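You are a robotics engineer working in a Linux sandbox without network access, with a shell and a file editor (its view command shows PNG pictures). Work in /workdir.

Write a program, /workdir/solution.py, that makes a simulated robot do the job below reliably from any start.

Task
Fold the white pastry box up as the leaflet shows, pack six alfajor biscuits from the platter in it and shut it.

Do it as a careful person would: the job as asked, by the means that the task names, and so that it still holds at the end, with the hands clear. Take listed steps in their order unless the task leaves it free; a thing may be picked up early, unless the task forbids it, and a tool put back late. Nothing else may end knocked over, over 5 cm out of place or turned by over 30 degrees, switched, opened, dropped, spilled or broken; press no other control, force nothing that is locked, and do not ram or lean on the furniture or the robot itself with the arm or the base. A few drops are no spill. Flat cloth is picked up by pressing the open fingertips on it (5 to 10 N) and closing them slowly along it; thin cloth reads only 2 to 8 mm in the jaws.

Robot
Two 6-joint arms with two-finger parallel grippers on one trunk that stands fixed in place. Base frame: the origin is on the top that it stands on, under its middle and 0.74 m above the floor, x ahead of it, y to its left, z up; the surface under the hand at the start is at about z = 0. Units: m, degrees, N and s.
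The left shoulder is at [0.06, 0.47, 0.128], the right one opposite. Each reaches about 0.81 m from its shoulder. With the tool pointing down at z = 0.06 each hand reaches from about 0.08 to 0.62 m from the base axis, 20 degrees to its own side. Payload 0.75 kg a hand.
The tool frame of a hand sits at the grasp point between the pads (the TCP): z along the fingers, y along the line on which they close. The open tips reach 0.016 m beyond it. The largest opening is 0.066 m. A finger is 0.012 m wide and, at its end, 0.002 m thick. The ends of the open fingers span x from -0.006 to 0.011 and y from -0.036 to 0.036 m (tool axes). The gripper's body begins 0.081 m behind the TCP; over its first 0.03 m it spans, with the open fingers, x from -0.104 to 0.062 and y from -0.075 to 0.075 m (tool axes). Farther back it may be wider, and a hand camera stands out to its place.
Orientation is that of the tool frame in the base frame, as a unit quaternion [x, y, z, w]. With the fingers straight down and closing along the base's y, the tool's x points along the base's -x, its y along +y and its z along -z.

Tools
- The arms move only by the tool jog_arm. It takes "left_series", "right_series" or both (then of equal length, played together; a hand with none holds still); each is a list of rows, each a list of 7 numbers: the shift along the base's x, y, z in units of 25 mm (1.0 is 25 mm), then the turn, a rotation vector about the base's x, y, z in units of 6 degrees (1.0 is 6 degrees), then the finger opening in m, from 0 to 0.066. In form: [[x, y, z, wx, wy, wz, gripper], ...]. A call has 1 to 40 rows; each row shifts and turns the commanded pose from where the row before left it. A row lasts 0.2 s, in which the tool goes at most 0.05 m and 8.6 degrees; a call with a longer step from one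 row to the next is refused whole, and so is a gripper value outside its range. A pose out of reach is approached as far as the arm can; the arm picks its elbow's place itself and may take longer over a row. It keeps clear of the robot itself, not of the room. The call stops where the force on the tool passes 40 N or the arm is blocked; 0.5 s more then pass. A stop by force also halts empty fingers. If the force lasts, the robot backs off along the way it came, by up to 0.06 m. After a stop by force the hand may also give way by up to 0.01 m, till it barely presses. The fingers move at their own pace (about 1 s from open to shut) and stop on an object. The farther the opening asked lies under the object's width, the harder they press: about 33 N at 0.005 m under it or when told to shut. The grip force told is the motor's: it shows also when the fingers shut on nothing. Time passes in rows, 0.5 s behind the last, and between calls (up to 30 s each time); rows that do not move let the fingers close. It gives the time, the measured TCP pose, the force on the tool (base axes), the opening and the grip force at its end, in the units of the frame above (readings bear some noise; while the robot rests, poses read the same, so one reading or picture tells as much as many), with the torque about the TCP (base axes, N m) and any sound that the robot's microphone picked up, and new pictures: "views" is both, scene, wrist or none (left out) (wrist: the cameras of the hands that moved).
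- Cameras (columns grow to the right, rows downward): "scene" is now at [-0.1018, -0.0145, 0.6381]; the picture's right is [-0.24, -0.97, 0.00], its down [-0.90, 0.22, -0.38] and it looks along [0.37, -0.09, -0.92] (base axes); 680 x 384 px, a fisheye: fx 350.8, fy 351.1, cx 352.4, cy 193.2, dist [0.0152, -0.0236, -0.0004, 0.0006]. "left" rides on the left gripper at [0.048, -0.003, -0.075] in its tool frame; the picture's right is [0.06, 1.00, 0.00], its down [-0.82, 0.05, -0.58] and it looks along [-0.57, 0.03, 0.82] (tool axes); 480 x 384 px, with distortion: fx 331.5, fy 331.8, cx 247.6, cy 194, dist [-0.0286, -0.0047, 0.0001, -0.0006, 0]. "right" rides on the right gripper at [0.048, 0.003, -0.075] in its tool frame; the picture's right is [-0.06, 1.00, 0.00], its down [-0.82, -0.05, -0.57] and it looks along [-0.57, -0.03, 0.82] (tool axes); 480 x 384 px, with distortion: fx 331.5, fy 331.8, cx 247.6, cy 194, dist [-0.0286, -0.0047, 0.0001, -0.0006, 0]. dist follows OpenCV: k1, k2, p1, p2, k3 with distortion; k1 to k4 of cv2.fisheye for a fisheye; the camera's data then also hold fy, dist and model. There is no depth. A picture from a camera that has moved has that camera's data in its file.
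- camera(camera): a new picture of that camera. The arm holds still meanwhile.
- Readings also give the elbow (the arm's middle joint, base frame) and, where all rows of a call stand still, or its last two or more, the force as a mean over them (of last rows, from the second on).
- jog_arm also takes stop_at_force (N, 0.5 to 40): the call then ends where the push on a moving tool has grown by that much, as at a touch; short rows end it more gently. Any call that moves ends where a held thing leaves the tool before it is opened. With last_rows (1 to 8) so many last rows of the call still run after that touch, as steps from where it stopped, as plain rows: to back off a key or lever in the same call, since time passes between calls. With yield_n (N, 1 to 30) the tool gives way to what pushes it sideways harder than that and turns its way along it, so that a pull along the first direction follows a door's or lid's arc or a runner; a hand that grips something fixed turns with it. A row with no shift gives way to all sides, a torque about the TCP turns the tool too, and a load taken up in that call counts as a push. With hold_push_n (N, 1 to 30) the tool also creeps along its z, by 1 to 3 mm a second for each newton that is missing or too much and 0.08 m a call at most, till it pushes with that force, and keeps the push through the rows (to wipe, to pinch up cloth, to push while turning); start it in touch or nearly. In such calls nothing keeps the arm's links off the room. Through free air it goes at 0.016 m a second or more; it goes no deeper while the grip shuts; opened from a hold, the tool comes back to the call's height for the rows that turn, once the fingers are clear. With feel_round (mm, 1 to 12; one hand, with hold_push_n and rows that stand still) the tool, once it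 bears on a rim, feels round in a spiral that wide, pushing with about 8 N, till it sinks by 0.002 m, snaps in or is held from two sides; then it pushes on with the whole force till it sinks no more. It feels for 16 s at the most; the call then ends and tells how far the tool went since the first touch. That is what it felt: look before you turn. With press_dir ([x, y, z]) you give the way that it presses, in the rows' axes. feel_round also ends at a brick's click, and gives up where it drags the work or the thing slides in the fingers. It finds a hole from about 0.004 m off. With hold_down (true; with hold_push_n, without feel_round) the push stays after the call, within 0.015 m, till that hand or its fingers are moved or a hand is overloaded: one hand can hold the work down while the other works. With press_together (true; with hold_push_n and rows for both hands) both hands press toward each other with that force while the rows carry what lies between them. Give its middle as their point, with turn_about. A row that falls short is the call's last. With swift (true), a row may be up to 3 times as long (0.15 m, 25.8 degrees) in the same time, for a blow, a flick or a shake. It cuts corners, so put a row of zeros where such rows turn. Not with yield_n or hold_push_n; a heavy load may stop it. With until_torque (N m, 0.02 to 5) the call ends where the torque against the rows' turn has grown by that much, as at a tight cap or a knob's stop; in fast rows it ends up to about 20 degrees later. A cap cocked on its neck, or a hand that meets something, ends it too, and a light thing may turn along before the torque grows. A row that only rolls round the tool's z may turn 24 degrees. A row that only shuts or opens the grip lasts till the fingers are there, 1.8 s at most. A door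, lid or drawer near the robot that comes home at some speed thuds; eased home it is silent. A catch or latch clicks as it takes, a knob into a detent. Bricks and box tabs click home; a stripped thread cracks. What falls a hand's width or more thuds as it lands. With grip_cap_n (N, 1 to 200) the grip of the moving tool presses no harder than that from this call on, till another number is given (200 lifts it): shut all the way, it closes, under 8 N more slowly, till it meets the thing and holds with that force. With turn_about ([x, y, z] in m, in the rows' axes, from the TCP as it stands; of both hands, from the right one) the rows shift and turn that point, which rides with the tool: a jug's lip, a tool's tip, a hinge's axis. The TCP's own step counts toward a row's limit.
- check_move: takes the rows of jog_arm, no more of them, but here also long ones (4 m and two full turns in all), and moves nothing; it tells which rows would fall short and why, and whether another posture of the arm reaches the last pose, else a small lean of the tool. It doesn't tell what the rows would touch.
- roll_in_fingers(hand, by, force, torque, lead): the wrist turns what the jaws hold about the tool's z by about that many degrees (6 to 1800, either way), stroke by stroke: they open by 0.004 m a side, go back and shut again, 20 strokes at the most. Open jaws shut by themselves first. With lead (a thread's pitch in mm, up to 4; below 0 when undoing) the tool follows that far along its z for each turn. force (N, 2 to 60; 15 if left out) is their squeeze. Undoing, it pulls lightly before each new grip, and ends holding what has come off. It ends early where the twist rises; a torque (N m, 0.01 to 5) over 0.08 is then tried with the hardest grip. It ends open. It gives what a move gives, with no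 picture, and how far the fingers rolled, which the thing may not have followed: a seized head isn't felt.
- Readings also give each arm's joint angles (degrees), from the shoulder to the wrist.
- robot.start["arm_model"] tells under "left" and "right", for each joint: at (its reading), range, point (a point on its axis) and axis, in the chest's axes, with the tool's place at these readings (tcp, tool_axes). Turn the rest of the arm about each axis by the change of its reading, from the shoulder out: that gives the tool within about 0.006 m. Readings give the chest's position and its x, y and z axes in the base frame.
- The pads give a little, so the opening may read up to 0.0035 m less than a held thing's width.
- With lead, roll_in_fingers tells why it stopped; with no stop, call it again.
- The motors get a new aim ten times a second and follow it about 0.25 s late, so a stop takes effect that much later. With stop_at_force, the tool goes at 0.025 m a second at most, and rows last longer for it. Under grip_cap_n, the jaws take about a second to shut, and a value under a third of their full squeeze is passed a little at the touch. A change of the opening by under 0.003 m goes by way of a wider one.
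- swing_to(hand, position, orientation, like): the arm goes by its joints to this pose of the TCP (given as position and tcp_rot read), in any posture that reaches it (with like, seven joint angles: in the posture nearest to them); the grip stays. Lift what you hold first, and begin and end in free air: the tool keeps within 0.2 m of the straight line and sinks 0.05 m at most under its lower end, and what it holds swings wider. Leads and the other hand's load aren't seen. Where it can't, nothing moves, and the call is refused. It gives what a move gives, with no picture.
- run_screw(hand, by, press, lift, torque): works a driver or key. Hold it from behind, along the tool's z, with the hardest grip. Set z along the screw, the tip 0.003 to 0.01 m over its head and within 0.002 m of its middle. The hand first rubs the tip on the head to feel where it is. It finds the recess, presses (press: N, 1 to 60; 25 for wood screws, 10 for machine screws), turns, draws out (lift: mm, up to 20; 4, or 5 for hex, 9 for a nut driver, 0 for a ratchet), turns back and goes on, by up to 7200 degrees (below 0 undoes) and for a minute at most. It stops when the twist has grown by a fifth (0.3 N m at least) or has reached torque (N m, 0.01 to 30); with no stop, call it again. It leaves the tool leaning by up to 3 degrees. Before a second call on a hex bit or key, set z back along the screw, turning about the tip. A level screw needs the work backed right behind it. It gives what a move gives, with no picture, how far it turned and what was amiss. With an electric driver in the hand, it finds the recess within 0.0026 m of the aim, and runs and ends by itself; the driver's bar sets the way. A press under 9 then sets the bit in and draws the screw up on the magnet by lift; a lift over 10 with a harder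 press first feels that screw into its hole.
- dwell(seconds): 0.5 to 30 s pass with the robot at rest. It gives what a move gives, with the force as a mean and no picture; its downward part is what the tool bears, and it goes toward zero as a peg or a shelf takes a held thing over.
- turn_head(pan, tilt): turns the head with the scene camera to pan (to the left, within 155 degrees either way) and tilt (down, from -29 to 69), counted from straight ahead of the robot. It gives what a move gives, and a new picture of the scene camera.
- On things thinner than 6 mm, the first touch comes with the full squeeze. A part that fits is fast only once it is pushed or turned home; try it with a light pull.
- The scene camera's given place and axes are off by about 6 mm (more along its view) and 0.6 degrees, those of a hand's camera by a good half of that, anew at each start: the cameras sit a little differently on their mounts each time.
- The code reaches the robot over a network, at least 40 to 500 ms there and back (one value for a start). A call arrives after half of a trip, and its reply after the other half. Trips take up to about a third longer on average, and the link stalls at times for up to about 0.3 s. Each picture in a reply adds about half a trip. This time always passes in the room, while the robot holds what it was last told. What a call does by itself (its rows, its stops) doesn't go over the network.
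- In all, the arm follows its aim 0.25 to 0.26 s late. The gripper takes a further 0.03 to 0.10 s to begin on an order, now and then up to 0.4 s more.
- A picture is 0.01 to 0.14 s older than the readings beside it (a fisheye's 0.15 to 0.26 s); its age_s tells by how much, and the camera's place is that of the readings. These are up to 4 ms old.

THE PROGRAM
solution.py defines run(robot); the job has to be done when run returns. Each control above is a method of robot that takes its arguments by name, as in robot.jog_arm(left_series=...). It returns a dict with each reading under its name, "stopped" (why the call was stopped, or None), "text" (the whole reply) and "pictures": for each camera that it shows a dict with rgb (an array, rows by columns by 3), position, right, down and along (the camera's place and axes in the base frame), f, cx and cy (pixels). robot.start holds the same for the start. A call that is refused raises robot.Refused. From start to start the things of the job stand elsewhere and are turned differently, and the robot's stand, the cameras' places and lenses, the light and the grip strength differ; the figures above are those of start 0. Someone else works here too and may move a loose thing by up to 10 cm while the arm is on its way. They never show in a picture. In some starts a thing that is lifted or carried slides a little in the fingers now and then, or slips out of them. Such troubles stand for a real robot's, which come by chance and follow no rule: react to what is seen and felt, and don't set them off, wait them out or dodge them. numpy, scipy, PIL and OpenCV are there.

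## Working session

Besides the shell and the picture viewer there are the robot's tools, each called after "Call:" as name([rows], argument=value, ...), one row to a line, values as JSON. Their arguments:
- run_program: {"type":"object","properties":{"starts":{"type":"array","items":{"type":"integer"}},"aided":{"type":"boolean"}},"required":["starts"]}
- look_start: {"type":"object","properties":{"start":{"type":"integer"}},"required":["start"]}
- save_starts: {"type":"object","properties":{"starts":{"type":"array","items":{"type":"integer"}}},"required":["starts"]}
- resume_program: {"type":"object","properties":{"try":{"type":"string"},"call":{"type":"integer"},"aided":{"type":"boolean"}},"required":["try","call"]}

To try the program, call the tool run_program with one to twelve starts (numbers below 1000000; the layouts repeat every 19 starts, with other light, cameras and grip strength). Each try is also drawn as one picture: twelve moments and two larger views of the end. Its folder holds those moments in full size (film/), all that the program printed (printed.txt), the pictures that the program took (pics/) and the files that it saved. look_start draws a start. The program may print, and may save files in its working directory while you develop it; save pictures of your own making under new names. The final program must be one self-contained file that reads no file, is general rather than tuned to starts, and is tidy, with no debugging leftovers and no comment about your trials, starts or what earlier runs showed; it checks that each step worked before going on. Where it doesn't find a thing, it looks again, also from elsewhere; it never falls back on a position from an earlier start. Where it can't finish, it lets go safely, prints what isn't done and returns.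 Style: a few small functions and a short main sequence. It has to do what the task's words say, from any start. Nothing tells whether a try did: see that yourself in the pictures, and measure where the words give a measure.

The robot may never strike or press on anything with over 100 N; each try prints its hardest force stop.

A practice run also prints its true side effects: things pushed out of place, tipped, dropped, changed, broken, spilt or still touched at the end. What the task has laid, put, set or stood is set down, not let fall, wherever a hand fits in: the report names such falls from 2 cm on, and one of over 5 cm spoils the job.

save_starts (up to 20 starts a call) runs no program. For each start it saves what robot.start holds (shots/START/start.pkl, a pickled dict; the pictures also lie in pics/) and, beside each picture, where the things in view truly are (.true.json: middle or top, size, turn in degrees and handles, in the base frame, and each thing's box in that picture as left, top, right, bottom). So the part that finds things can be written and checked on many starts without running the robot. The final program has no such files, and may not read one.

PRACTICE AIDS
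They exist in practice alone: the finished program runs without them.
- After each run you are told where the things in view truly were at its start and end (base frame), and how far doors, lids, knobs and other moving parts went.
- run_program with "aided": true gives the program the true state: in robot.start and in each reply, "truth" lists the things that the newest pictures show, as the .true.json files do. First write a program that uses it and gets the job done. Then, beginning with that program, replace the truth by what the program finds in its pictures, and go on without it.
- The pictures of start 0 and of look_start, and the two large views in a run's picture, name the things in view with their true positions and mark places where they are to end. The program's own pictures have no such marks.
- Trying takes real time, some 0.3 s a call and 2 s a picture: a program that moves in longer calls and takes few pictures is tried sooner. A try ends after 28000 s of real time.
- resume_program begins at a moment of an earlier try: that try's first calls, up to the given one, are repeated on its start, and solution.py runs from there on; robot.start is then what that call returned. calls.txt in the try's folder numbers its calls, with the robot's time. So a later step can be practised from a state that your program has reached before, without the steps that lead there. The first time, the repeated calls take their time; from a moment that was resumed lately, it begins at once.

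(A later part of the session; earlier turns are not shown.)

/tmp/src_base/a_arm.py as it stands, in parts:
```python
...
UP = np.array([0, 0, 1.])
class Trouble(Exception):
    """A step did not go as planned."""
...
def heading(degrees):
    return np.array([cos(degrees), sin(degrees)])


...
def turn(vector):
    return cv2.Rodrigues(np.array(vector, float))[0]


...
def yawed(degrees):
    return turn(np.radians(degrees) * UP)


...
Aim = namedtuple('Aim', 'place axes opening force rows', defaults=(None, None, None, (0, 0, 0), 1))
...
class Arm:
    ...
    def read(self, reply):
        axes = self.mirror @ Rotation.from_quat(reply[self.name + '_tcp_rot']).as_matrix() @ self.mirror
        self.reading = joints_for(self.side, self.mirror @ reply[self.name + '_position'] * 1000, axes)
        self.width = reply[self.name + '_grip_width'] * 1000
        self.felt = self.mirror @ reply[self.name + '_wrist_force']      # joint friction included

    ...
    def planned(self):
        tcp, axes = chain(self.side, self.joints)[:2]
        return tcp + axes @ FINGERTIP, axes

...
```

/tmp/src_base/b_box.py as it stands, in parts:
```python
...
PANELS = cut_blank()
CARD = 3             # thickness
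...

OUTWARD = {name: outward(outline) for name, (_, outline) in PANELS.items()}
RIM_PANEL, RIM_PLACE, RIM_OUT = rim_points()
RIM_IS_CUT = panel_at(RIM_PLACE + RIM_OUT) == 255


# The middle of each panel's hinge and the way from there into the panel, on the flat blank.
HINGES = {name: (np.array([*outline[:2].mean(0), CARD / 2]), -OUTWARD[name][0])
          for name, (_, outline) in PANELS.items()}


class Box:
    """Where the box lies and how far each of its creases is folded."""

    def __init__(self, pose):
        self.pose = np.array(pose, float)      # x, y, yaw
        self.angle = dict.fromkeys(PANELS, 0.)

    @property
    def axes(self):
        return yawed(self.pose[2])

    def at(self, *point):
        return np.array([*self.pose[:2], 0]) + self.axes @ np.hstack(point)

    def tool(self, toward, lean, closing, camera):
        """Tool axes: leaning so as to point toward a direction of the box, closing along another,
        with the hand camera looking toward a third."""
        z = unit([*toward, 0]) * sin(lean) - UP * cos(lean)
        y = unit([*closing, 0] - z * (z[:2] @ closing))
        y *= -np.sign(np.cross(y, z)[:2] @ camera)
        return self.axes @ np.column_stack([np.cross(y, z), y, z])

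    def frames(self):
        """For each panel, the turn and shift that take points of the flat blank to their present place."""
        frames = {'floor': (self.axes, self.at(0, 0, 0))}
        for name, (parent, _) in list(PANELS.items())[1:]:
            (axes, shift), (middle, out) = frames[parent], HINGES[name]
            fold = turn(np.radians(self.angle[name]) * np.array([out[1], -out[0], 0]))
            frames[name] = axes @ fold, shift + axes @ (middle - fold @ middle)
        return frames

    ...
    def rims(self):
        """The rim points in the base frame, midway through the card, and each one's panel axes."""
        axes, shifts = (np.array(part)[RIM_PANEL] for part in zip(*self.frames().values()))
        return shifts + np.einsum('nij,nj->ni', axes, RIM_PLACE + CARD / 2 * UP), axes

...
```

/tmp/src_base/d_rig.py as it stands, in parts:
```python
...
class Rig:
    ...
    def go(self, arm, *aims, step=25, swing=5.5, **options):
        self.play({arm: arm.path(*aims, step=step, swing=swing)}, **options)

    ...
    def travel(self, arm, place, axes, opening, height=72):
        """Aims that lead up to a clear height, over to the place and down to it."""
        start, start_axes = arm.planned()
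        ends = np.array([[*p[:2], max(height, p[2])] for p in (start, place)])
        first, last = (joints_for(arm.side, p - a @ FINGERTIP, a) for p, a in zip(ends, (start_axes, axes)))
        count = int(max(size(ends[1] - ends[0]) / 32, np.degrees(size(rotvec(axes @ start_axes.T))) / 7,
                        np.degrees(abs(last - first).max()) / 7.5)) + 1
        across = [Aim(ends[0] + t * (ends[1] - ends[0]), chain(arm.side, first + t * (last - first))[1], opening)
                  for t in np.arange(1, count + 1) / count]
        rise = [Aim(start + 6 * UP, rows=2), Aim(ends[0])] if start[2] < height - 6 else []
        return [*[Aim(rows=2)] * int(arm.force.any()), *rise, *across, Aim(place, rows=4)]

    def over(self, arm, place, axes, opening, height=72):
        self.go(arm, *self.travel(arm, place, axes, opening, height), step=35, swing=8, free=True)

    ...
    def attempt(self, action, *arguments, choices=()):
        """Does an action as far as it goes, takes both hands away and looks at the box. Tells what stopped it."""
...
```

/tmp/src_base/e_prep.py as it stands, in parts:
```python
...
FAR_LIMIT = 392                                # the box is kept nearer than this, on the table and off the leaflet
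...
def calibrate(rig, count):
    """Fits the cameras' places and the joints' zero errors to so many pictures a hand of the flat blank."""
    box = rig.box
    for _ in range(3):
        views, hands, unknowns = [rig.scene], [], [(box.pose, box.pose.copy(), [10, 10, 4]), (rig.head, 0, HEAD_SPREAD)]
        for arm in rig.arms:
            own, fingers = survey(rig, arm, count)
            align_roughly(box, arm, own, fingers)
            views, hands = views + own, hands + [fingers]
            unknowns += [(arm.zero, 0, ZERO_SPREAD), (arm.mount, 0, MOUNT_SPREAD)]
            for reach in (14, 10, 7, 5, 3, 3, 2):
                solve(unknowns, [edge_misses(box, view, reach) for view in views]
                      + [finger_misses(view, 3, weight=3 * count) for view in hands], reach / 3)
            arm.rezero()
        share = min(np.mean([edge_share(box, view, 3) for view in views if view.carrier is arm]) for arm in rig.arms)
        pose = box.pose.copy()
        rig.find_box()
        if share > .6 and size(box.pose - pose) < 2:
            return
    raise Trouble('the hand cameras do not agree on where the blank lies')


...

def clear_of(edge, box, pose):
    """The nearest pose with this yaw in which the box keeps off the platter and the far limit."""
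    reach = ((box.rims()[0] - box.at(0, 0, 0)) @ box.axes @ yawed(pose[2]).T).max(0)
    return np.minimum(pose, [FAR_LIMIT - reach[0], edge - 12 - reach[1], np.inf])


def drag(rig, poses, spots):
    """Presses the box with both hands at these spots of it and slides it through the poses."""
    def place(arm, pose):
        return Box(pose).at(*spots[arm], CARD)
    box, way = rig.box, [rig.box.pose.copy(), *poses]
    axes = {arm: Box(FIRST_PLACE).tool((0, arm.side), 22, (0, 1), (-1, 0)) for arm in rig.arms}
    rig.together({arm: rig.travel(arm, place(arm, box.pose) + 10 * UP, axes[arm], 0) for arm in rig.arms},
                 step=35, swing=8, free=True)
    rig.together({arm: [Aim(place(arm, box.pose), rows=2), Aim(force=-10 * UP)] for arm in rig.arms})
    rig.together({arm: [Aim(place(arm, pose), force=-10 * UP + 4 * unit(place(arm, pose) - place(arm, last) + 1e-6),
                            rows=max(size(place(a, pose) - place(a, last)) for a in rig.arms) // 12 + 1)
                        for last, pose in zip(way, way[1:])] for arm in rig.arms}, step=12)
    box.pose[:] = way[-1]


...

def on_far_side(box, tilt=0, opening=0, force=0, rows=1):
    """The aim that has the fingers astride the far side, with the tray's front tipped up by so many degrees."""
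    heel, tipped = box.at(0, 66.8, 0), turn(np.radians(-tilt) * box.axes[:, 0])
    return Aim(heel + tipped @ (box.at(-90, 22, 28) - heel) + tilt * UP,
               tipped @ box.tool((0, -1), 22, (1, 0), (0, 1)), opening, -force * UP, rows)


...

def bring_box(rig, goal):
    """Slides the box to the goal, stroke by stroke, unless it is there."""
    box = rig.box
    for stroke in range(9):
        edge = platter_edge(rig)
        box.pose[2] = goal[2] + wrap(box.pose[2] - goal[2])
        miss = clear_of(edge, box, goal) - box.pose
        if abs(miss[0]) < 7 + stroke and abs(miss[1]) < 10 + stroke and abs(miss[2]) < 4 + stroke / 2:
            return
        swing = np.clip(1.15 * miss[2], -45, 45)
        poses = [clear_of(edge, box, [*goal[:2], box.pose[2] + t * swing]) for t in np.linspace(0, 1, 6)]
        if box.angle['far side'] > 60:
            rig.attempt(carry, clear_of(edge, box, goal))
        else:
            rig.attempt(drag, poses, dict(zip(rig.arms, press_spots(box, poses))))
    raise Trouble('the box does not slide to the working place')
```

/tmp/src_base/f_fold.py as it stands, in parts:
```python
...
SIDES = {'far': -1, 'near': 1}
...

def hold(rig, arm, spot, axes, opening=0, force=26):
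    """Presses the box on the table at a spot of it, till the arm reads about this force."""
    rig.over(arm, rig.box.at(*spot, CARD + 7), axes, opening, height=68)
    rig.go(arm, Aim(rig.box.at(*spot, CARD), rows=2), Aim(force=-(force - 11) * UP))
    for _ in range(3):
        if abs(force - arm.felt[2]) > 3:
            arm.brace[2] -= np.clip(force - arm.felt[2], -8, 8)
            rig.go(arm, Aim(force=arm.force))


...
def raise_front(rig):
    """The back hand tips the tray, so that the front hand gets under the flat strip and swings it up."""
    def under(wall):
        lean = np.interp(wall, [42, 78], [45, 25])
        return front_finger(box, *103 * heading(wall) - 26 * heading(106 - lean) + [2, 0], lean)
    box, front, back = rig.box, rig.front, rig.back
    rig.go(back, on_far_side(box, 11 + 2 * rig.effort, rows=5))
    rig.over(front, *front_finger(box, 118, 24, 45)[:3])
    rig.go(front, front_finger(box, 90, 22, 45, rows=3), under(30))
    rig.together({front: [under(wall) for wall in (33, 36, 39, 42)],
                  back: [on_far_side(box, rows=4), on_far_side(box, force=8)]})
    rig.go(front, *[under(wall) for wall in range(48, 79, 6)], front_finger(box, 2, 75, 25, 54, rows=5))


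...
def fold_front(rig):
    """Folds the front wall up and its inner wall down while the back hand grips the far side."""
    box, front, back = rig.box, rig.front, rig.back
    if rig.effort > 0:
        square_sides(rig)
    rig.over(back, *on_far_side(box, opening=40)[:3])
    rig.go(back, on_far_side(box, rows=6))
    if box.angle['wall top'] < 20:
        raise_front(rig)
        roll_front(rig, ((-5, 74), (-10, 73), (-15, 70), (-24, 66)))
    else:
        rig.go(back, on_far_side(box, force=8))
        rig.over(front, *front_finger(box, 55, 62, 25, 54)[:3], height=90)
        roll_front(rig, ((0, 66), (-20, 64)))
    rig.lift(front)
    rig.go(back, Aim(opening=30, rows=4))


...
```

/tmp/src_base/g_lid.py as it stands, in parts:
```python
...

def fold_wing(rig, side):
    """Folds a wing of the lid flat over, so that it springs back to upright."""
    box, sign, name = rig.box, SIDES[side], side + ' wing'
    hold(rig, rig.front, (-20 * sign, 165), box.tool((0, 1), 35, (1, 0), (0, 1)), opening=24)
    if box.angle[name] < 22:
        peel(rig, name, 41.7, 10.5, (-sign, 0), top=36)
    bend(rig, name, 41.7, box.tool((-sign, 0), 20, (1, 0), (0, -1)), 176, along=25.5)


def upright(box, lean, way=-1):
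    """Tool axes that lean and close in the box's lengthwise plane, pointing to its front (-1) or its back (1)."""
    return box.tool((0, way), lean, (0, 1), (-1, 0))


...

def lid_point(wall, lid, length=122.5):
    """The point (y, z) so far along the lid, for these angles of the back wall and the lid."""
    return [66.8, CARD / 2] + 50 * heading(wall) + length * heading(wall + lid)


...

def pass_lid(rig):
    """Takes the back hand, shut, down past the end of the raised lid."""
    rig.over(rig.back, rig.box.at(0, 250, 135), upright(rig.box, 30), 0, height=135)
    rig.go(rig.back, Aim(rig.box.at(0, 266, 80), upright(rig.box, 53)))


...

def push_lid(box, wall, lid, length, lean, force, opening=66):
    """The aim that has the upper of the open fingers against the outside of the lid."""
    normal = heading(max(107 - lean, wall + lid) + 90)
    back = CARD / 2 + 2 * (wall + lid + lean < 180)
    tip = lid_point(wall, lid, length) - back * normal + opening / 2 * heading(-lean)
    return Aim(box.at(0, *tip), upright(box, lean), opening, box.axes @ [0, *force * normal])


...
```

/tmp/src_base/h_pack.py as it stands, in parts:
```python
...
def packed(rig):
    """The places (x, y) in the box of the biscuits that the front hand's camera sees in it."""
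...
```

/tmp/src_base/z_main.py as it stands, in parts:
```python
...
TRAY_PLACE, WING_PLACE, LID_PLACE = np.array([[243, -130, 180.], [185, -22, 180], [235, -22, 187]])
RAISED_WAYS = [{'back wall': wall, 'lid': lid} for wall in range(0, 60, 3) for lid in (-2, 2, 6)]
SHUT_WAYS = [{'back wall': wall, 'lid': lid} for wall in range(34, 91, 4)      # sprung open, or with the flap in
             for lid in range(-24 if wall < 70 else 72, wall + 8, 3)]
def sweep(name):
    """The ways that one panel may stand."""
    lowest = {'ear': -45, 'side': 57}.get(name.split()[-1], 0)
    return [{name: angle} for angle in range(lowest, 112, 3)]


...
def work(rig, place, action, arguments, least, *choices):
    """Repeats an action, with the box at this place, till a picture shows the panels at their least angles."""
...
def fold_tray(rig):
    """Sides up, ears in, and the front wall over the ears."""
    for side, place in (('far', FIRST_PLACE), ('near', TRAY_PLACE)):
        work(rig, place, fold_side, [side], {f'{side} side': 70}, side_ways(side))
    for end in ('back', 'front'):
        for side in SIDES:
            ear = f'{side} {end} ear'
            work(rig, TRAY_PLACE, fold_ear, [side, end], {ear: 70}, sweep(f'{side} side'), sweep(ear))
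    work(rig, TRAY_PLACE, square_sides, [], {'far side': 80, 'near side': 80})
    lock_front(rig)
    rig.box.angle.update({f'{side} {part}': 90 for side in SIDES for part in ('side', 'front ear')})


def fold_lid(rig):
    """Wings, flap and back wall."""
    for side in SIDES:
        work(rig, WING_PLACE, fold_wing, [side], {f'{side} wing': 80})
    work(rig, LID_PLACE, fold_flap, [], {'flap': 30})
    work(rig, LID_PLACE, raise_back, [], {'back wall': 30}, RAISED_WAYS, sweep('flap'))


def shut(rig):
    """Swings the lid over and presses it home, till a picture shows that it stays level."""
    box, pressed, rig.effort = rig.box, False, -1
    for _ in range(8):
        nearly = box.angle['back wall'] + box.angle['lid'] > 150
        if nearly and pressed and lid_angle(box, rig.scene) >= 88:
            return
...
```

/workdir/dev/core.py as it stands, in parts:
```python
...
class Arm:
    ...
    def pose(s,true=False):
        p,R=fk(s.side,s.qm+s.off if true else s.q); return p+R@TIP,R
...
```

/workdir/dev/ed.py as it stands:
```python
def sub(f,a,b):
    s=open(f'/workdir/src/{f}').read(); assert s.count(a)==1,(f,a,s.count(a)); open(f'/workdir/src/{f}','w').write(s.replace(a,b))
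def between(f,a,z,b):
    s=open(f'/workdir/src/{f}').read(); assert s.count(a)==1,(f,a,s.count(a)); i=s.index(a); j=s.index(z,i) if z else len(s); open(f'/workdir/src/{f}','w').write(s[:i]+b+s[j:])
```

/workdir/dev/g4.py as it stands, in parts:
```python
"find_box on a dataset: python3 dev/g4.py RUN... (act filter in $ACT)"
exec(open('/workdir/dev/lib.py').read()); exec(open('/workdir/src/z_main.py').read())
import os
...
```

View /workdir/view/a.png

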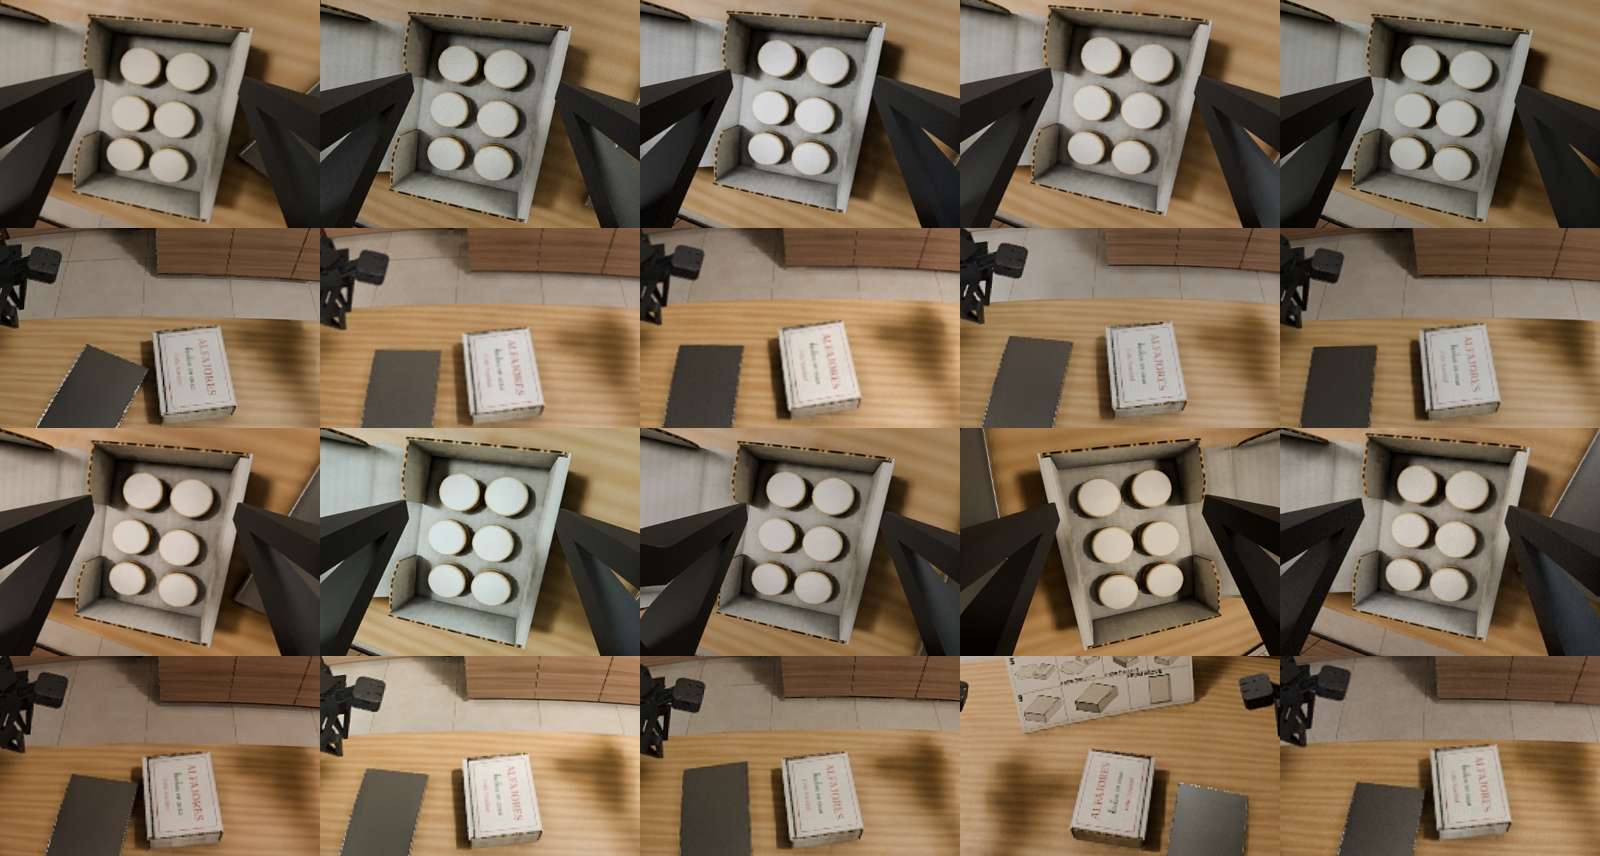

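```bash
cd /workdir; for f in dev/fake2.py dev/st.py dev/r.sh dev/x1.py dev/rs.sh dev/lg.sh dev/q3.py; do echo "--- $f"; cat $f; done; for s in 38 28 46 56; do grep -n -m1 -B3 '## fold_wing' runs/061_start$s/log.txt | cut -c1-150; grep -m1 -A8 '## press_front' runs/061_start$s/log.txt | grep box; done
```

```text
--- dev/fake2.py
"offline stand-in: follows commands, pictures replaced by belief; checks clearances"
import sys,os,pickle,importlib.util,numpy as np
os.environ['FAKE']='1'
spec=importlib.util.spec_from_file_location('sol','/workdir/solution.py'); S=importlib.util.module_from_spec(spec); spec.loader.exec_module(S)
class Fake:
    Refused=KeyError
    def __init__(s,start):
        s.start=start; s.r={k:v for k,v in start.items() if k!='pictures'}
        s.cmd={n:(np.array(start[n+'_position'])*1000,S.Rotation.from_quat(start[n+'_tcp_rot']).as_matrix()) for n in ('left','right')}
    def jog_arm(s,**k):
        r=s.r=dict(s.r); r['stopped']=None; r['heard']=''
        for n,sd in (('left',1),('right',-1)):
            p,R=s.cmd[n]; assert len(k[n+'_series'])<=40
            for w in k[n+'_series']: p=p+25*np.array(w[:3]); R=S.turn(np.radians(w[3:6])*6)@R
            s.cmd[n]=p,R; q=S.joints_for(sd,p,R); p,R=S.chain(sd,q+S.sag_and_friction(*S.chain(sd,q))[0])[:2]; N=len(k[n+'_series'])
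            p=p+S.UP*max(0,2-(p+R@S.FINGERTIP)[2])
            r[n+'_position']=p/1000; r[n+'_tcp_rot']=S.Rotation.from_matrix(R).as_quat(); r[n+'_grip_width']=w[6]
        r['time']+=.2*N+.7; return r
    def camera(s,camera): return {**s.r,'pictures':s.start['pictures']}
    def __getattr__(s,n): return lambda **k:s.r
S.Arm.learn=lambda s:None
tr,fb=S.track,S.find_biscuits; calls=[0]
def track(box,view,*a):
    calls[0]+=1
    return tr(box,view,*a) if calls[0]<3 else 1
S.track=track; S.search0=S.search
if os.path.exists('/workdir/dev/fakehook.py'): exec(open('/workdir/dev/fakehook.py').read())
os.chdir('/tmp')
for st in sys.argv[1:]:
    calls[0]=0; S._TXT.clear()
    f=Fake(pickle.load(open(f'/workdir/shots/{st}/start.pkl','rb'))); S.run(f); L=S._TXT; print('== start',st,'time',round(f.r['time']),'calls',len(S._W.log))
    W={}; act=''
    for i,l in enumerate(L):
        if l.startswith('##'): act=l[3:].rsplit(' ',1)[0].replace('fold_','')
        if 'PRINT' in l or 'Error' in l: print(l)
        if '!!' in l:
            for it in l[6:].split(', '):
                k,v=it.rsplit(' ',1); v=int(v.split('@')[0]); a='survey' if 'survey' in L[i+1] else act
                if a in('raise_back','shut_lid') and any(w in k for w in('lid','flap','wing')): continue
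                w=W.setdefault(a,{}); w[k]=min(w.get(k,(999,)),(v,int(L[i+1].split()[0])))
    for a,w in W.items(): print('  ',a+':',', '.join(f'{k} {v}@{c}' for k,(v,c) in w.items()))
--- dev/st.py
"python3 dev/st.py RUN START CALL -> dev/state.py (rig state for resume_program)"
import sys; sys.path.insert(0,'/workdir/dev')
from lib import *
run,s,call=map(int,sys.argv[1:4]); L=geo.load(run,s); N=[n for n in notes(run,s) if n[1]=='view']
n=[n for n in N if n[0]>call][0][3]; after=[x for x in N if x[0]>call][1:2]
pose=lambda r,a:(np.array(r[a+'_position'])*1000,Rotation.from_quat(r[a+'_tcp_rot']).as_matrix())
cmd={a:pose(L[0][2],a) for a in('left','right')}
for nm,k,r in L[:call+1]:
    if nm!='jog_arm': continue
    for a in cmd:
        p,R=cmd[a]
        for w in k[a+'_series']: p=p+25*np.array(w[:3]); R=turn(np.radians(w[3:6])*6)@R
        cmd[a]=pose(r,a) if r['stopped'] or any('reach' in key for key in r) else (p,R)
T={}
for x in N:
    if x[0]<=call+1: T=x[3]['truth']
S=dict(flip=n['flip'],pose=n['pose'].tolist(),angle={k:float(v) for k,v in (after[0][3] if after else n)['angle'].items()},head=n['head'].tolist(),zero=[z.tolist() for z in n['zero']],mount=[z.tolist() for z in n['mount']],cmd={a:(p.tolist(),R.tolist()) for a,(p,R) in cmd.items()},truth={k:v for k,v in T.items() if k!='pose'})
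S['angle']={k:float(T.get(k,v)) if abs(v)>0 else 0. for k,v in n['angle'].items()}
open('/workdir/dev/state.py','w').write('''

STATE=%r
def restored(robot):
    S=STATE; rig=Rig(robot,robot.start,S['flip']); rig.box.pose[:]=S['pose']; rig.box.angle.update(S['angle']); rig.head[:]=S['head']
    for a,z,m in zip(rig.arms,S['zero'],S['mount']):
        a.zero[:]=z; a.mount[:]=m; a.anchor(); p,R=map(np.array,S['cmd'][a.name]); a.sent=rig.mirror@p,rig.mirror@R@rig.mirror
        sag,fr=sag_and_friction(*chain(a.side,a.joints)); a.trail=np.clip(a.reading-sag-joints_for(a.side,*a.sent),-fr,fr)
    _truth.__defaults__[0].update(S['truth']); rig.find_box(); return rig
'''%S)
print(L[call][0],{k:round(v) for k,v in S['angle'].items() if v},[ (cmd[a][0]-pose(L[call][2],a)[0]).round(1) for a in cmd])
--- dev/r.sh
cd /workdir; (cat dev/state.py dev/x1.py; echo "DY,DZ=$1,$2") > /tmp/x.py; bash dev/mk2.sh /tmp/x.py
--- dev/x1.py

def run(robot):
    rig=restored(robot); box=rig.box; inside=packed(rig); axes0=carrying(Box(FIRST_PLACE))
    def take(bed):
        p=inside[size(inside-bed[:2]).argmin()]; place=box.at(*p,9.5+.3*size(bed[3:])); axes=carrying(box,*bed[2:])
        rig.over(rig.front,place-60*axes[:,2],axes,48); rig.go(rig.front,Aim(place-22*axes[:,2],rows=2),Aim(place,rows=3)); rig.go(rig.front, Aim(opening=0), Aim(rows=4), grip_cap_n=3.5); rig.go(rig.front,Aim(place-56*axes[:,2],rows=3))
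    for i,spot in ((5,(150,200,14)),(4,(230,200,14)),(3,(190,125,6))):
        take(BEDS[i]); set_down(rig,np.array(spot,float),axes0)
    take(BEDS[2]); lay_in(rig,np.array([-22,-33,0,0,0.])); take(BEDS[1]); lay_in(rig,np.array([22,8,0,0,0.]))
    rig.attempt(lambda rig:0); say('==== test'); pack(rig); print('done')
--- dev/rs.sh
cd /workdir; d=$(ls -d runs/* | tail -1); awk '/^## /{printf "\n%s %s: ",$2,$3; delete w} /\|/{n=split($0,p,"|"); k=split(p[n],f," "); for(i=1;i<=k;i++){split(f[i],a,"="); v[a[1]]=a[2]}} /swing_lid /{last=v["BW"]"/"v["L"]} /shut_lid F.* K/{if(last){printf "(%s) ",last; last=""} match($0,/f\([^)]*\)/); printf "%s/%s/%s ",v["BW"],v["L"],v["F"]} / box \(/{sub(/.*share [0-9.]*/,""); printf "=>%s",$0} /PRINT|Error/{printf " %s",substr($0,1,90)}' $d/log.txt; echo
--- dev/lg.sh
# bash dev/lg.sh RUN START FROM TO : log lines with call numbers in a range
awk -v a=$3 -v b=$4 '{ if ($1 ~ /^[0-9]+$/) n=$1; if (n>=a && n<=b) print }' runs/$1_start$2/log.txt | sed 's/fold_//g; s/ t[0-9]* / /; s/  */ /g; s/(the readings.*one)*//; s/the force on the tool passed its limit/FORCE/; s/, approached as far as the arm can//' | cut -c1-${5:-170}
--- dev/q3.py
exec(open('/workdir/dev/lib.py').read())
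import sys
run=int(sys.argv[1]); ims=[]
for a in sys.argv[2:]:
    s,*cs=map(int,a.split(':'))
    for i,rig,v,n in replay(run,s):
        if i in cs:
            im=v.lens['rgb'].copy()
            if not v.carrier: im=cv2.resize(im[60:270,210:540],None,fx=1.9,fy=1.9,interpolation=cv2.INTER_CUBIC)
            im=cv2.resize(im,(627,399)) if not v.carrier else cv2.copyMakeBorder(im,0,15,0,147,0)
            cv2.putText(im,f'{s}:{i}',(5,20),0,.7,(255,255,0),2); ims.append(im)
ims+=[ims[0]*0]*(len(ims)%2)
cv2.imwrite('/workdir/view/a.png',np.vstack([np.hstack(ims[i:i+2]) for i in range(0,len(ims),2)])[...,::-1])
184-195 t494 bring_box>lift F(280 280 150) e(-1.5 1.8 1.2) f(2 -3 -0) g40 K(275 -44 72) e(0.1 1.3 -1.2) f(-1 0 -6) g30   | 
185-196 t502 bring_box>park F(280 280 150) e(-1.1 1.9 2.5) f(-2 1 -2) g40 K(280 -370 150) e(1.2 1.2 1.0) f(5 4 -2) g40   | 
186-197    box (186 -21 180) moved (1.1 1.4 -0.2) err (-5.5 2.5 -0.5) share 0.72
187:## fold_wing far 0
190    box (246 -126 178) moved (0.3 0.3 -0.0) err (-5.3 1.1 -1.0) share 0.56 FW 90/90 WT 80/80 IW 99/99
188-199 t522 bring_box>lift F(280 280 150) e(-1.2 1.5 0.5) f(2 -3 -0) g40 K(275 -44 72) e(0.2 1.1 -2.8) f(-1 0 -6) g30   | 
189-200 t530 bring_box>park F(280 280 150) e(-0.8 1.5 1.2) f(2 -1 -0) g40 K(280 -370 150) e(0.5 0.0 0.9) f(7 4 0) g40   | 
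190-201    box (186 -23 180) moved (1.3 -1.0 -0.4) err (1.3 1.3 -0.4) share 0.67
191:## fold_wing far 0
194    box (250 -129 178) moved (-0.3 0.1 0.1) err (1.1 0.4 -0.8) share 0.63 FW 90/90 WT 80/80 IW 99/99
199-210 t528 bring_box>lift F(280 280 150) e(-1.0 1.9 1.7) f(3 -3 -1) g40 K(275 -44 72) e(0.3 -0.3 -3.9) f(1 -1 -6) g30   | 
200-211 t535 bring_box>park F(280 280 150) e(-1.0 1.3 2.1) f(1 -1 1) g40 K(280 -370 150) e(1.0 0.6 2.0) f(5 3 -1) g40   | 
201-212    box (183 -24 180) moved (-2.5 -2.2 0.2) err (1.3 3.2 0.0) share 0.72
202:## fold_wing far 0
205    box (236 -126 178) moved (-0.0 0.0 0.0) err (2.0 2.0 -0.5) share 0.56 FW 90/90 WT 80/81 IW 99/98
184-195 t519 bring_box>lift F(280 280 150) e(-0.0 1.5 2.0) f(2 -3 -1) g40 K(275 -44 72) e(0.4 1.7 -0.7) f(0 -1 -5) g31   | 
185-196 t526 bring_box>park F(280 280 150) e(-0.3 1.4 2.5) f(1 0 -0) g40 K(280 -370 150) e(-0.2 0.2 1.0) f(6 4 0) g40   | 
186-197    box (185 -21 180) moved (0.2 0.8 0.1) err (1.4 4.4 0.3) share 0.66
187:## fold_wing far 0
190    box (241 -125 178) moved (0.3 -0.4 -0.1) err (0.9 3.0 0.3) share 0.44 FW 90/90 WT 80/81 IW 99/98
```

```bash
cd /workdir; cat dev/fakehook.py; bash dev/lg.sh 061 28 201 290 190 | grep -v 'lift\|park' | head -70; cat dev/lib.py | head -30
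```

```text
import os
S.calibrate=lambda rig,n:[S.survey(rig,a,n) for a in rig.arms]
S.edge_share=lambda *a:1
def _g(box,view,choices):
    if choices and choices[0] is S.FRONT_WAYS: box.angle.update(S.FRONT_WAYS[-1])
    return 0
S.gauge=_g
def _find(G,*ch):
    G.scene=G.view()
    if not calls[0]: S.search(G.box,G.scene); tr(G.box,G.scene); calls[0]=1
    _g(G.box,None,ch)
S._find0=_find
_pf=S.press_front
def press_front(rig,x):
    _pf(rig,x); rig.clicks=2
    if 'RETRY' in os.environ:
        for w in (3,5): rig.park(*rig.arms); S.say('## retry front',w); rig.box.angle.update(S.FRONT_WAYS[w]); S.square_sides(rig)
        rig.box.angle.update(S.FRONT_WAYS[-1])
S.press_front=press_front
S.check_held=lambda a:None
def _pk(G,o=S._packed0):
    o(G); G.done=1; return np.array(S.BEDS)[:,:2]
S._packed0=_pk
_lb=S.loose_biscuits
S.loose_biscuits=lambda G,v:[] if hasattr(G,'done') or ('RETRY' in os.environ and not G.__dict__.setdefault('n',[1,1,0]).pop(0)==0) else _lb(G,G.scene)
def _fb(view,middle=(220,0,26),half=400,cell=1.5):
    return fb(view) if half==400 else np.array([[*middle,1.]])
S.find_biscuits=_fb
S.lid_angle=lambda *a:93

import os
if 'RETRY' in os.environ:
    _sl=S.shut_lid
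    def shut_lid(rig):
        for w,l in ((52,50),(44,15)): S.say('## retry lid',w); rig.box.angle.update({'back wall':w,'lid':l,'flap':40}); S.swing_lid(rig); rig.lift(*rig.arms); rig.park(*rig.arms)
        rig.box.angle.update({'back wall':36,'lid':0,'flap':48}); S.say('## shut'); _sl(rig)
    S.shut_lid=shut_lid
201 box (186 -23 180) moved (1.3 -1.0 -0.4) err (1.3 1.3 -0.4) share 0.67
## wing far 0
202 wing>hold>over F(165 -188 10) e(-0.1 -0.9 -2.6) f(1 -3 4) g24 | 
203 wing>hold F(165 -188 3) e(0.2 -2.6 3.7) f(2 -7 19) g24 | B(185 -26 180)
204 wing>hold F(165 -188 3) e(0.3 -2.6 3.6) f(0 1 23) g24 | 
205 wing>peel>over K(286 -214 14) e(1.3 -0.2 3.0) f(2 2 3) g66 | 
206 wing>peel K(286 -214 7) e(1.6 -0.8 4.2) f(0 -4 21) g65 | 
207 wing>peel K(279 -214 11) e(-2.1 -0.5 0.7) f(21 9 -1) g66 | 
208 wing>peel K(272 -214 35) e(-13.4 -1.8 -7.4) f(8 7 -4) g66 | FWg=5
209 wing>peel K(280 -214 41) e(0.3 -0.2 -0.7) f(-7 -5 -1) g66 | 
210 wing>peel>over K(286 -214 14) e(1.5 0.2 1.0) f(1 1 4) g66 | 
211 wing>peel K(286 -214 7) e(1.6 -0.3 4.2) f(4 -1 24) g65 | 
212 wing>peel K(279 -214 11) e(-2.9 -0.5 0.9) f(24 11 -1) g66 | 
213 wing>peel K(272 -214 35) e(-3.4 -1.1 -2.7) f(18 9 0) g66 | FWg=38
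214 wing>peel K(280 -214 41) e(-1.2 0.4 -1.2) f(-8 -7 -1) g66 | FWg=17
215 wing>bend>over K(321 -229 7) e(-0.0 -1.0 -0.1) f(2 1 4) g0 | 
216 wing>bend K(308 -229 6) e(1.7 -0.0 -1.1) f(14 6 -3) g0 | 
217 wing>bend K(273 -229 38) e(-1.4 -0.3 -3.1) f(11 6 -2) g0 | FWg=87
218 wing>bend K(237 -228 10) e(-0.3 -0.8 0.4) f(5 1 27) g0 | FWg=172
219 wing>bend K(282 -229 33) e(-0.5 1.5 -2.4) f(-8 -7 1) g0 | FWg=91
222 box (186 -25 179) moved (-0.0 -1.9 -0.2) err (1.3 0.7 -0.6) share 0.67 FWg 93/91
## wing near 0
223 wing>hold>over F(205 -190 10) e(-0.5 0.7 -2.6) f(2 -2 4) g24 | 
224 wing>hold F(205 -190 3) e(-0.9 -1.5 4.0) f(0 2 19) g24 | B(185 -28 180)
225 wing>hold F(205 -190 3) e(-0.9 -1.4 4.0) f(5 -16 24) g24 | 
226 wing>peel>over K(83 -214 14) e(-1.3 -0.4 2.3) f(0 2 5) g66 | 
227 wing>peel K(84 -214 7) e(-0.8 -0.0 2.4) f(-5 -1 23) g66 | 
228 wing>peel K(90 -214 9) e(0.3 -0.7 -0.1) f(-14 0 -3) g66 | 
229 wing>peel K(98 -214 34) e(-1.1 -1.2 -2.8) f(-17 -1 -2) g66 | NWg=32
230 wing>peel K(90 -214 40) e(1.3 -0.0 -1.8) f(1 1 -7) g66 | NWg=11
231 wing>bend>over K(49 -229 6) e(0.7 -1.1 0.9) f(1 2 4) g0 | 
232 wing>bend K(62 -229 5) e(-3.2 0.4 -1.2) f(-11 6 -1) g0 | 
233 wing>bend K(96 -229 37) e(0.9 1.1 -1.2) f(-6 7 -1) g0 | NWg=88
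234 wing>bend K(132 -229 8) e(-0.4 -0.4 0.5) f(-6 -1 27) g0 | NWg=172
235 wing>bend K(87 -229 32) e(0.0 0.3 -1.4) f(3 -8 -0) g0 | NWg=90
238 box (186 -26 179) moved (0.1 -1.3 0.0) err (1.4 1.4 -0.5) share 0.56 NWg 93/90
## carry 0
239 bring_box>carry>over K(276 -49 28) e(-0.6 -1.0 -0.7) f(1 1 4) g40 | 
240 bring_box>carry K(276 -49 28) e(-1.9 -0.6 -3.9) f(3 2 6) g2 | 
241 bring_box>carry K(327 -33 29) e(-2.5 -3.0 -3.0) f(-4 -6 2) g2 | B(233 -24 187)
242 bring_box>carry K(327 -33 29) e(-1.8 -3.1 -4.1) f(-6 -8 0) g30 | 
245 box (233 -23 187) moved (-2.2 -1.1 -0.5) err (-0.2 1.0 -0.2) share 0.62
## flap 0
246 flap>hold>over F(250 -177 10) e(1.8 -1.0 -4.8) f(1 -4 5) g0 | 
247 flap>hold F(250 -177 3) e(1.8 -1.9 1.5) f(6 -17 19) g0 | B(232 -25 187)
248 flap>hold F(250 -177 3) e(2.0 -1.8 1.4) f(8 -22 26) g0 | 
249 flap>peel>over K(264 -295 10) e(-0.1 0.5 0.7) f(2 0 5) g30 | 
250 flap>peel K(264 -294 3) e(-1.1 0.4 2.4) f(-4 -3 22) g30 | 
251 flap>peel K(263 -288 5) e(1.0 -0.0 0.9) f(-1 -16 -4) g32 | 
252 flap>peel K(262 -278 32) e(-4.7 7.3 -2.3) f(0 0 -8) g30 | 
253 flap>peel K(263 -286 39) e(-0.6 -0.8 -1.6) f(4 4 -4) g30 | 
254 flap>peel>over K(264 -295 10) e(1.8 -0.3 1.6) f(2 0 4) g30 | 
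255 flap>peel K(264 -294 3) e(-0.2 -0.2 2.4) f(1 -5 30) g30 | 
256 flap>peel K(263 -288 6) e(0.1 0.5 0.9) f(-2 -18 -1) g32 | 
257 flap>peel K(262 -278 33) e(-0.3 -1.9 -4.3) f(4 -16 -4) g32 | F=30
258 flap>peel K(263 -286 39) e(-1.3 -0.2 -2.5) f(6 6 -4) g30 | F=10
259 flap>bend>over K(266 -312 6) e(-0.5 -1.3 -0.7) f(2 0 5) g0 | 
260 flap>bend K(264 -299 5) e(-2.0 -2.4 -1.4) f(-6 -12 4) g0 | F=9
261 flap>bend K(260 -264 37) e(-0.4 0.6 -0.8) f(-6 -8 0) g0 | F=88
262 flap>bend K(260 -259 37) e(-0.7 1.0 -1.1) f(-6 -8 2) g0 | F=97
263 flap>bend K(263 -287 20) e(-0.4 0.8 -0.2) f(1 0 5) g0 | F=51
266 box (231 -22 187) moved (-1.5 1.0 0.2) err (0.1 1.1 -0.4) share 0.63 F 48/48
## raise_back 0
267 raise_back>hold>over F(231 -16 10) e(0.9 2.2 0.7) f(2 -3 3) g0 | 
268 raise_back>hold F(231 -16 3) e(-1.4 -0.6 1.7) f(2 -4 17) g0 | 
269 raise_back>hold F(231 -16 3) e(-1.4 -0.5 1.7) f(2 -8 25) g0 | 
279 raise_back>pass_lid>over K(261 -270 135) e(-0.8 -0.2 -1.2) f(7 5 1) g0 | 
280 raise_back>pass_lid K(263 -286 80) e(-0.2 0.8 1.5) f(1 1 4) g0 | 
281 raise_back K(256 -233 22) e(-0.9 -0.6 -0.4) f(-6 -4 4) g0 | L=12
282 raise_back K(253 -206 37) e(-0.7 0.6 -0.6) f(0 -2 -8) g0 | L=14
import sys,time,pickle,glob; sys.path.insert(0,'/workdir/dev')
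import geo
for f in sorted(glob.glob('/workdir/src/[a-y]*.py')): exec(compile(open(f).read(),f,'exec'))
np.set_printoptions(suppress=True,linewidth=200,precision=2)
I=np.eye(3)
def notes(run,s): return pickle.load(open(f'/workdir/runs/{run:03d}_start{s}/notes.pkl','rb'))
def replay(run,s):
    "yields (call index, rig, view, note) for each picture taken"
    L=geo.load(run,s); N=notes(run,s); V={n[0]:n for n in N if n[1]=='view'}; rig=Rig(None,L[0][2],int(list(V.values())[-1][3]['flip']))
    for i,(n,k,r) in enumerate(L):
        if 'left_position' in r:
            for a in rig.arms: a.read(r)
        if i in V:
            arm={0:None,1:rig.front,-1:rig.back}[V[i][2]]
            yield i,rig,View(r['pictures'][k['camera']],rig.mirror,arm.mount if arm else rig.head,rig.arms,arm),V[i][3]
def overlay(view,box,z=1):
    im=cv2.resize(view.lens['rgb'],None,fx=z,fy=z,interpolation=cv2.INTER_CUBIC)
    for u in view.pixels(visible_edges(box,view)[0]): cv2.circle(im,tuple(((u+.5)*z).astype(int).tolist()),1,(255,0,0),-1)
    return im
def dataset(*runs): return [d for r in runs for d in pickle.load(open(f'/workdir/dev/D{r}.pkl','rb'))]
def setup(d,true=False):
    p=dict(d['pic']); p['rgb']=cv2.imdecode(p['rgb'],1); n=d['note']
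    v=View(p,np.diag([1.,n['flip'],1]),n['head'],[]); v.screens=d['screens']
    b=Box(d['after'] if true else n['pose']); b.angle.update({k:x for k,x in d['truth'].items() if k in PANELS} if true else n['angle']); return v,b
```

```bash
cd /workdir; cat > /tmp/t2.py <<'EOF'
exec(open('dev/ed.py').read())
sub('b_box.py','''    """Where the box lies and how far each of its creases is folded."""
''','''    """Where the box lies and how far each of its creases is folded.

    The floor's angle tells how far the tray is tipped up about its back edge, its heel.
    """
''')
sub('b_box.py','''        frames = {'floor': (self.axes, self.at(0, 0, 0))}
''','''        tipped = turn(np.radians([-self.angle['floor'], 0, 0]))
        frames = {'floor': (self.axes @ tipped, self.at(HEEL - tipped @ HEEL))}
''')
sub('b_box.py','''          for name, (_, outline) in PANELS.items()}


class Box''','''          for name, (_, outline) in PANELS.items()}
HEEL = HINGES['back wall'][0]

# With its back wall folded, the box rests either on its lid, the tray tipped up, or on its tray.
BACK_WAYS = [{'back wall': wall, 'floor': floor, 'lid': lid}
             for wall in range(0, 56, 2) for floor, lid in ((wall, 0), (0, -2))]


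class Box''')
sub('b_box.py','''    def frames(self):
''','''    def tipped(self, tilt, *point):
        """Where a point of the tray is when the tray is tipped up by so many degrees, and the turn that does it."""
        rotation, heel = turn(np.radians(-tilt) * self.axes[:, 0]), self.at(HEEL)
        return heel + rotation @ (self.at(*point) - heel), rotation

    def frames(self):
''')
sub('b_box.py','''        tipped = turn(np.radians([-self.angle['floor'], 0, 0]))
        frames = {'floor': (self.axes @ tipped, self.at(HEEL - tipped @ HEEL))}
''','''        middle, rotation = self.tipped(self.angle['floor'], 0, 0, 0)
        frames = {'floor': (rotation @ self.axes, middle)}
''')
sub('d_rig.py','''        start, start_axes = arm.planned()
''','''        start, start_axes = arm.planned()
        if arm is self.front and self.box.angle['floor'] > 0:
            height = max(height, 155)
''')
between('e_prep.py','def clear_of','def drag','''def clear_of(edge, box, pose):
    """The nearest pose with this yaw in which the box, its tray flat, keeps off the platter and the far limit."""
    axes, middle = box.frames()['floor']
    reach = ((box.rims()[0] - middle) @ axes @ yawed(pose[2]).T).max(0)
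    return np.minimum(pose, [FAR_LIMIT - reach[0], edge - 12 - reach[1], np.inf])


''')
between('e_prep.py','def on_far_side','def bring_box','''def on_far_side(box, tilt=0, lift=0, force=0, rows=1):
    """The aim that grips the far side, with the tray tipped up by so many degrees; it leans clear of the lid."""
    place, rotation = box.tipped(tilt, -90, 22, 28)
    axes = rotation @ box.tool((0, -1), 22 - .75 * box.angle['back wall'], (1, 0), (0, 1))
    return Aim(place + lift * UP, axes, 0, -force * UP, rows)


def grip_far_side(rig):
    aim = on_far_side(rig.box, rig.box.angle['floor'], rows=6)
    rig.over(rig.back, aim.place, aim.axes, 40, height=72 + rig.box.angle['back wall'])
    rig.go(rig.back, aim)


def carry(rig, pose):
    """Takes the box by its upright far side and draws it to the pose."""
    box, arm, tilt = rig.box, rig.back, rig.box.angle['floor']
    grip_far_side(rig)
    start, end = on_far_side(box, tilt, lift=4, rows=2), deepcopy(box)
    end.pose[:] = pose
    rig.go(arm, start, on_far_side(end, tilt, lift=4, rows=4), on_far_side(end, tilt, lift=1, rows=2), step=12, swing=3)
    box.pose[:] = pose
    rig.go(arm, Aim(opening=30, rows=4))


''')
sub('e_prep.py',"rig.attempt(carry, clear_of(edge, box, goal))","rig.attempt(carry, clear_of(edge, box, goal), choices=[BACK_WAYS] * (box.angle['back wall'] > 0))")
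between('f_fold.py','def hold','    for _ in range(3):\n        if abs(force','''def hold(rig, arm, spot, axes, opening=0, force=26):
    """Presses the box on the table at a spot of it, till the arm reads about this force.
    Pressing on a lid that is up rocks the box over onto it."""
    box, rise = rig.box, rig.box.angle['back wall'] - rig.box.angle['floor']
    arc = [box.tipped(-angle, *spot, CARD)[0] for angle in np.arange(0, rise + 1, 7)[::-1]]
    rig.over(arm, arc[0] + (7 + rise / 2) * UP, axes, opening, height=68 + 2 * rise)
    box.angle.update(floor=box.angle['back wall'], lid=0)
    rig.go(arm, *[Aim(place, rows=2) for place in arc], Aim(force=-(force - 11) * UP))
''')
sub('f_fold.py',"    rig.go(back, on_far_side(box, 11 + 2 * rig.effort, rows=5))\n","    tilt = 11 + 2 * rig.effort\n    rig.go(back, on_far_side(box, tilt, lift=tilt, rows=5))\n")
sub('f_fold.py',"""    rig.over(back, *on_far_side(box, opening=40)[:3])
    rig.go(back, on_far_side(box, rows=6))
""","    grip_far_side(rig)\n")
sub('g_lid.py','def fold_wing','''def fold_back(rig):
    """Folds the back wall square by tipping the tray up on its heel while the lid is held flat.
    The tray comes about half way back, and the lid stays on the table."""
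    def at(tilt, push=0, gap=0, rows=1):
        place, rotation = box.tipped(tilt, 0, -68, 32)
        axes, inward = box.tool((0, 1), 42 - tilt / 7, (1, 0), (0, 1)), rotation @ box.axes[:, 1]
        return Aim(place - (gap + 5.75 * abs(inward @ axes[:, 0])) * inward, axes, 40, push * inward, rows)
    box, arm, push = rig.box, rig.front, 10 + 2 * rig.effort
    hold(rig, rig.back, (0, 172), box.tool((0, -1), 20, (1, 0), (0, 1)), opening=40)
    start = box.angle['floor']
    rig.over(arm, *at(start, gap=9)[:3])
    box.angle.update({'back wall': 42, 'floor': 42})
    rig.go(arm, at(start, rows=2), at(start, push, rows=2), *[at(a, push) for a in np.linspace(start, 94, 20)])
    rig.go(arm, *[at(a, push / 2) for a in range(88, 43, -4)], at(42, rows=2), at(42, gap=25))


def fold_wing''')
between('g_lid.py','def lid_point','def push_lid','''def lower_tray(rig):
    """Sets the tipped tray down on the table, which raises the lid."""
    box, arm = rig.box, rig.back
    grip_far_side(rig)
    rig.go(arm, *[on_far_side(box, tilt) for tilt in np.linspace(box.angle['floor'], 0, 12)], Aim(rows=2))
    box.angle.update(floor=0, lid=-2)
    rig.go(arm, Aim(opening=30, rows=4))


def lid_point(wall, lid, length=122.5):
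    """The point (y, z) so far along the lid, for these angles of the back wall and the lid."""
    return HEEL[1:] + 50 * heading(wall) + length * heading(wall + lid)


''')
sub('g_lid.py',"    pass_lid(rig)\n","""    rig.over(arm, box.at(0, 250, 135), upright(box, 30), 0, height=135)
    rig.go(arm, Aim(box.at(0, 266, 80), upright(box, 53)))
""")
between('z_main.py','RAISED_WAYS =','SHUT_WAYS =','')
between('z_main.py','def fold_lid','def shut','''def fold_lid(rig):
    """The back wall, then the wings and the flap of the lid; the box ends on its tray, ready to be packed."""
    work(rig, WING_PLACE, fold_back, [], {'back wall': 34}, BACK_WAYS)
    for wing in 'far wing', 'near wing':
        work(rig, WING_PLACE, fold_wing, [wing], {wing: 80}, BACK_WAYS, sweep(wing))
    work(rig, LID_PLACE, fold_flap, [], {'flap': 30}, BACK_WAYS, sweep('flap'))
    for _ in range(5):
        if rig.box.angle['floor'] == 0:
            return
        rig.attempt(lower_tray, choices=[BACK_WAYS, sweep('flap')])
    raise Trouble('the tray will not lie flat')


''')
sub('z_main.py',"""    for wing in 'far wing', 'near wing':
        work(rig, WING_PLACE, fold_wing, [wing], {wing: 80}, BACK_WAYS, sweep(wing))
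""","""    for side in SIDES:
        work(rig, WING_PLACE, fold_wing, [side], {f'{side} wing': 80}, BACK_WAYS, sweep(f'{side} wing'))
""")
EOF
python3 /tmp/t2.py; export OMP_NUM_THREADS=1; bash dev/mk2.sh; python3 dev/fake2.py 0 1019 | cut -c1-260; grep -n '^##\|!!' /tmp/log.txt | sed -n '/fold_back/,/fill_beds/p' | cut -c1-200
```

```text
== start 0 time 817 calls 366
PRINT The box is folded, packed with six biscuits and shut.
   survey: K base 27@12
   ear near back: K base 25@148, K jump -29@148
   ear near front: F pole 29@172, hands 14@173
   front: hands 18@196
   wing far: F near side 9@232, hands 10@254
   wing near: F reach 13@259, F far side 9@260, hands 1@285
   flap: F reach 9@294
   lower_tray: K front wall 0@324, K wall top 0@324, K inner wall 0@324, K far side 0@324, K far front ear 0@324, K finger far wing 3@327, K finger lid 0@327, K finger flap 0@327
== start 1019 time 801 calls 360
PRINT The box is folded, packed with six biscuits and shut.
   survey: K base 27@12
   ear near back: K base 25@142, K jump -29@142
   ear near front: F pole 29@166, hands 14@167
   front: hands 18@190
   wing far: F near side 9@226, hands 10@248
   wing near: F reach 13@253, F far side 9@254, hands 1@279
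   flap: F reach 9@288
   lower_tray: K front wall 0@318, K wall top 0@318, K inner wall 0@318, K far side 0@318, K far front ear 0@318, K finger far wing 3@321, K finger lid 0@321, K finger flap 0@321
213:## fold_back 0
225:## fold_wing far 0
227:   !! F near side 9@1/4
229:   !! F near side 9@0/1
231:   !! F near side 9@0/1
233:   !! F near side 9@0/1
253:   !! hands 10@14/15
255:   !! hands 13@0/8
257:   !! F near side 9@0/5
261:## fold_wing near 0
262:   !! F reach 13@14/20
264:   !! F far side 9@1/4
266:   !! F far side 9@0/1
268:   !! F far side 9@0/1
270:   !! F far side 9@0/1
272:   !! hands 13@5/15
291:   !! hands 10@14/15
293:   !! hands 13@0/8
295:   !! F far side 9@0/5
297:   !! hands 1@4/24, F reach 13@4/24
300:## carry 0
308:## fold_flap 0
309:   !! F reach 9@16/22
336:   !! F reach 9@4/26
339:## lower_tray 0
342:   !! K front wall 0@7/14, K wall top 0@7/14, K inner wall 0@7/14, K far side 0@7/14, K far front ear 0@8/14
346:   !! K finger far wing 3@7/32, K finger lid 0@12/32, K finger flap 0@12/32
352:## shut_lid 0
358:   !! K flap 1@2/3, K lid 10@2/3
360:   !! K lid 2@2/4, K flap 0@0/4, K far wing 9@3/4
362:   !! K lid 0@2/3, K flap 0@0/3, K far wing 0@1/3
364:   !! K lid 0@0/2, K flap 0@0/2, K far wing 0@0/2
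366:   !! K lid 0@0/2, K flap 0@0/2, K far wing 0@0/2
368:   !! K lid 1@0/1, K flap 8@0/1
370:   !! K lid 0@0/2, K flap 10@0/2
373:   !! K lid 0@0/2
375:   !! K lid 0@0/2
377:   !! K lid 0@0/2
379:   !! K lid 0@0/2
381:   !! K lid 6@0/2
393:## press_lid 0
```

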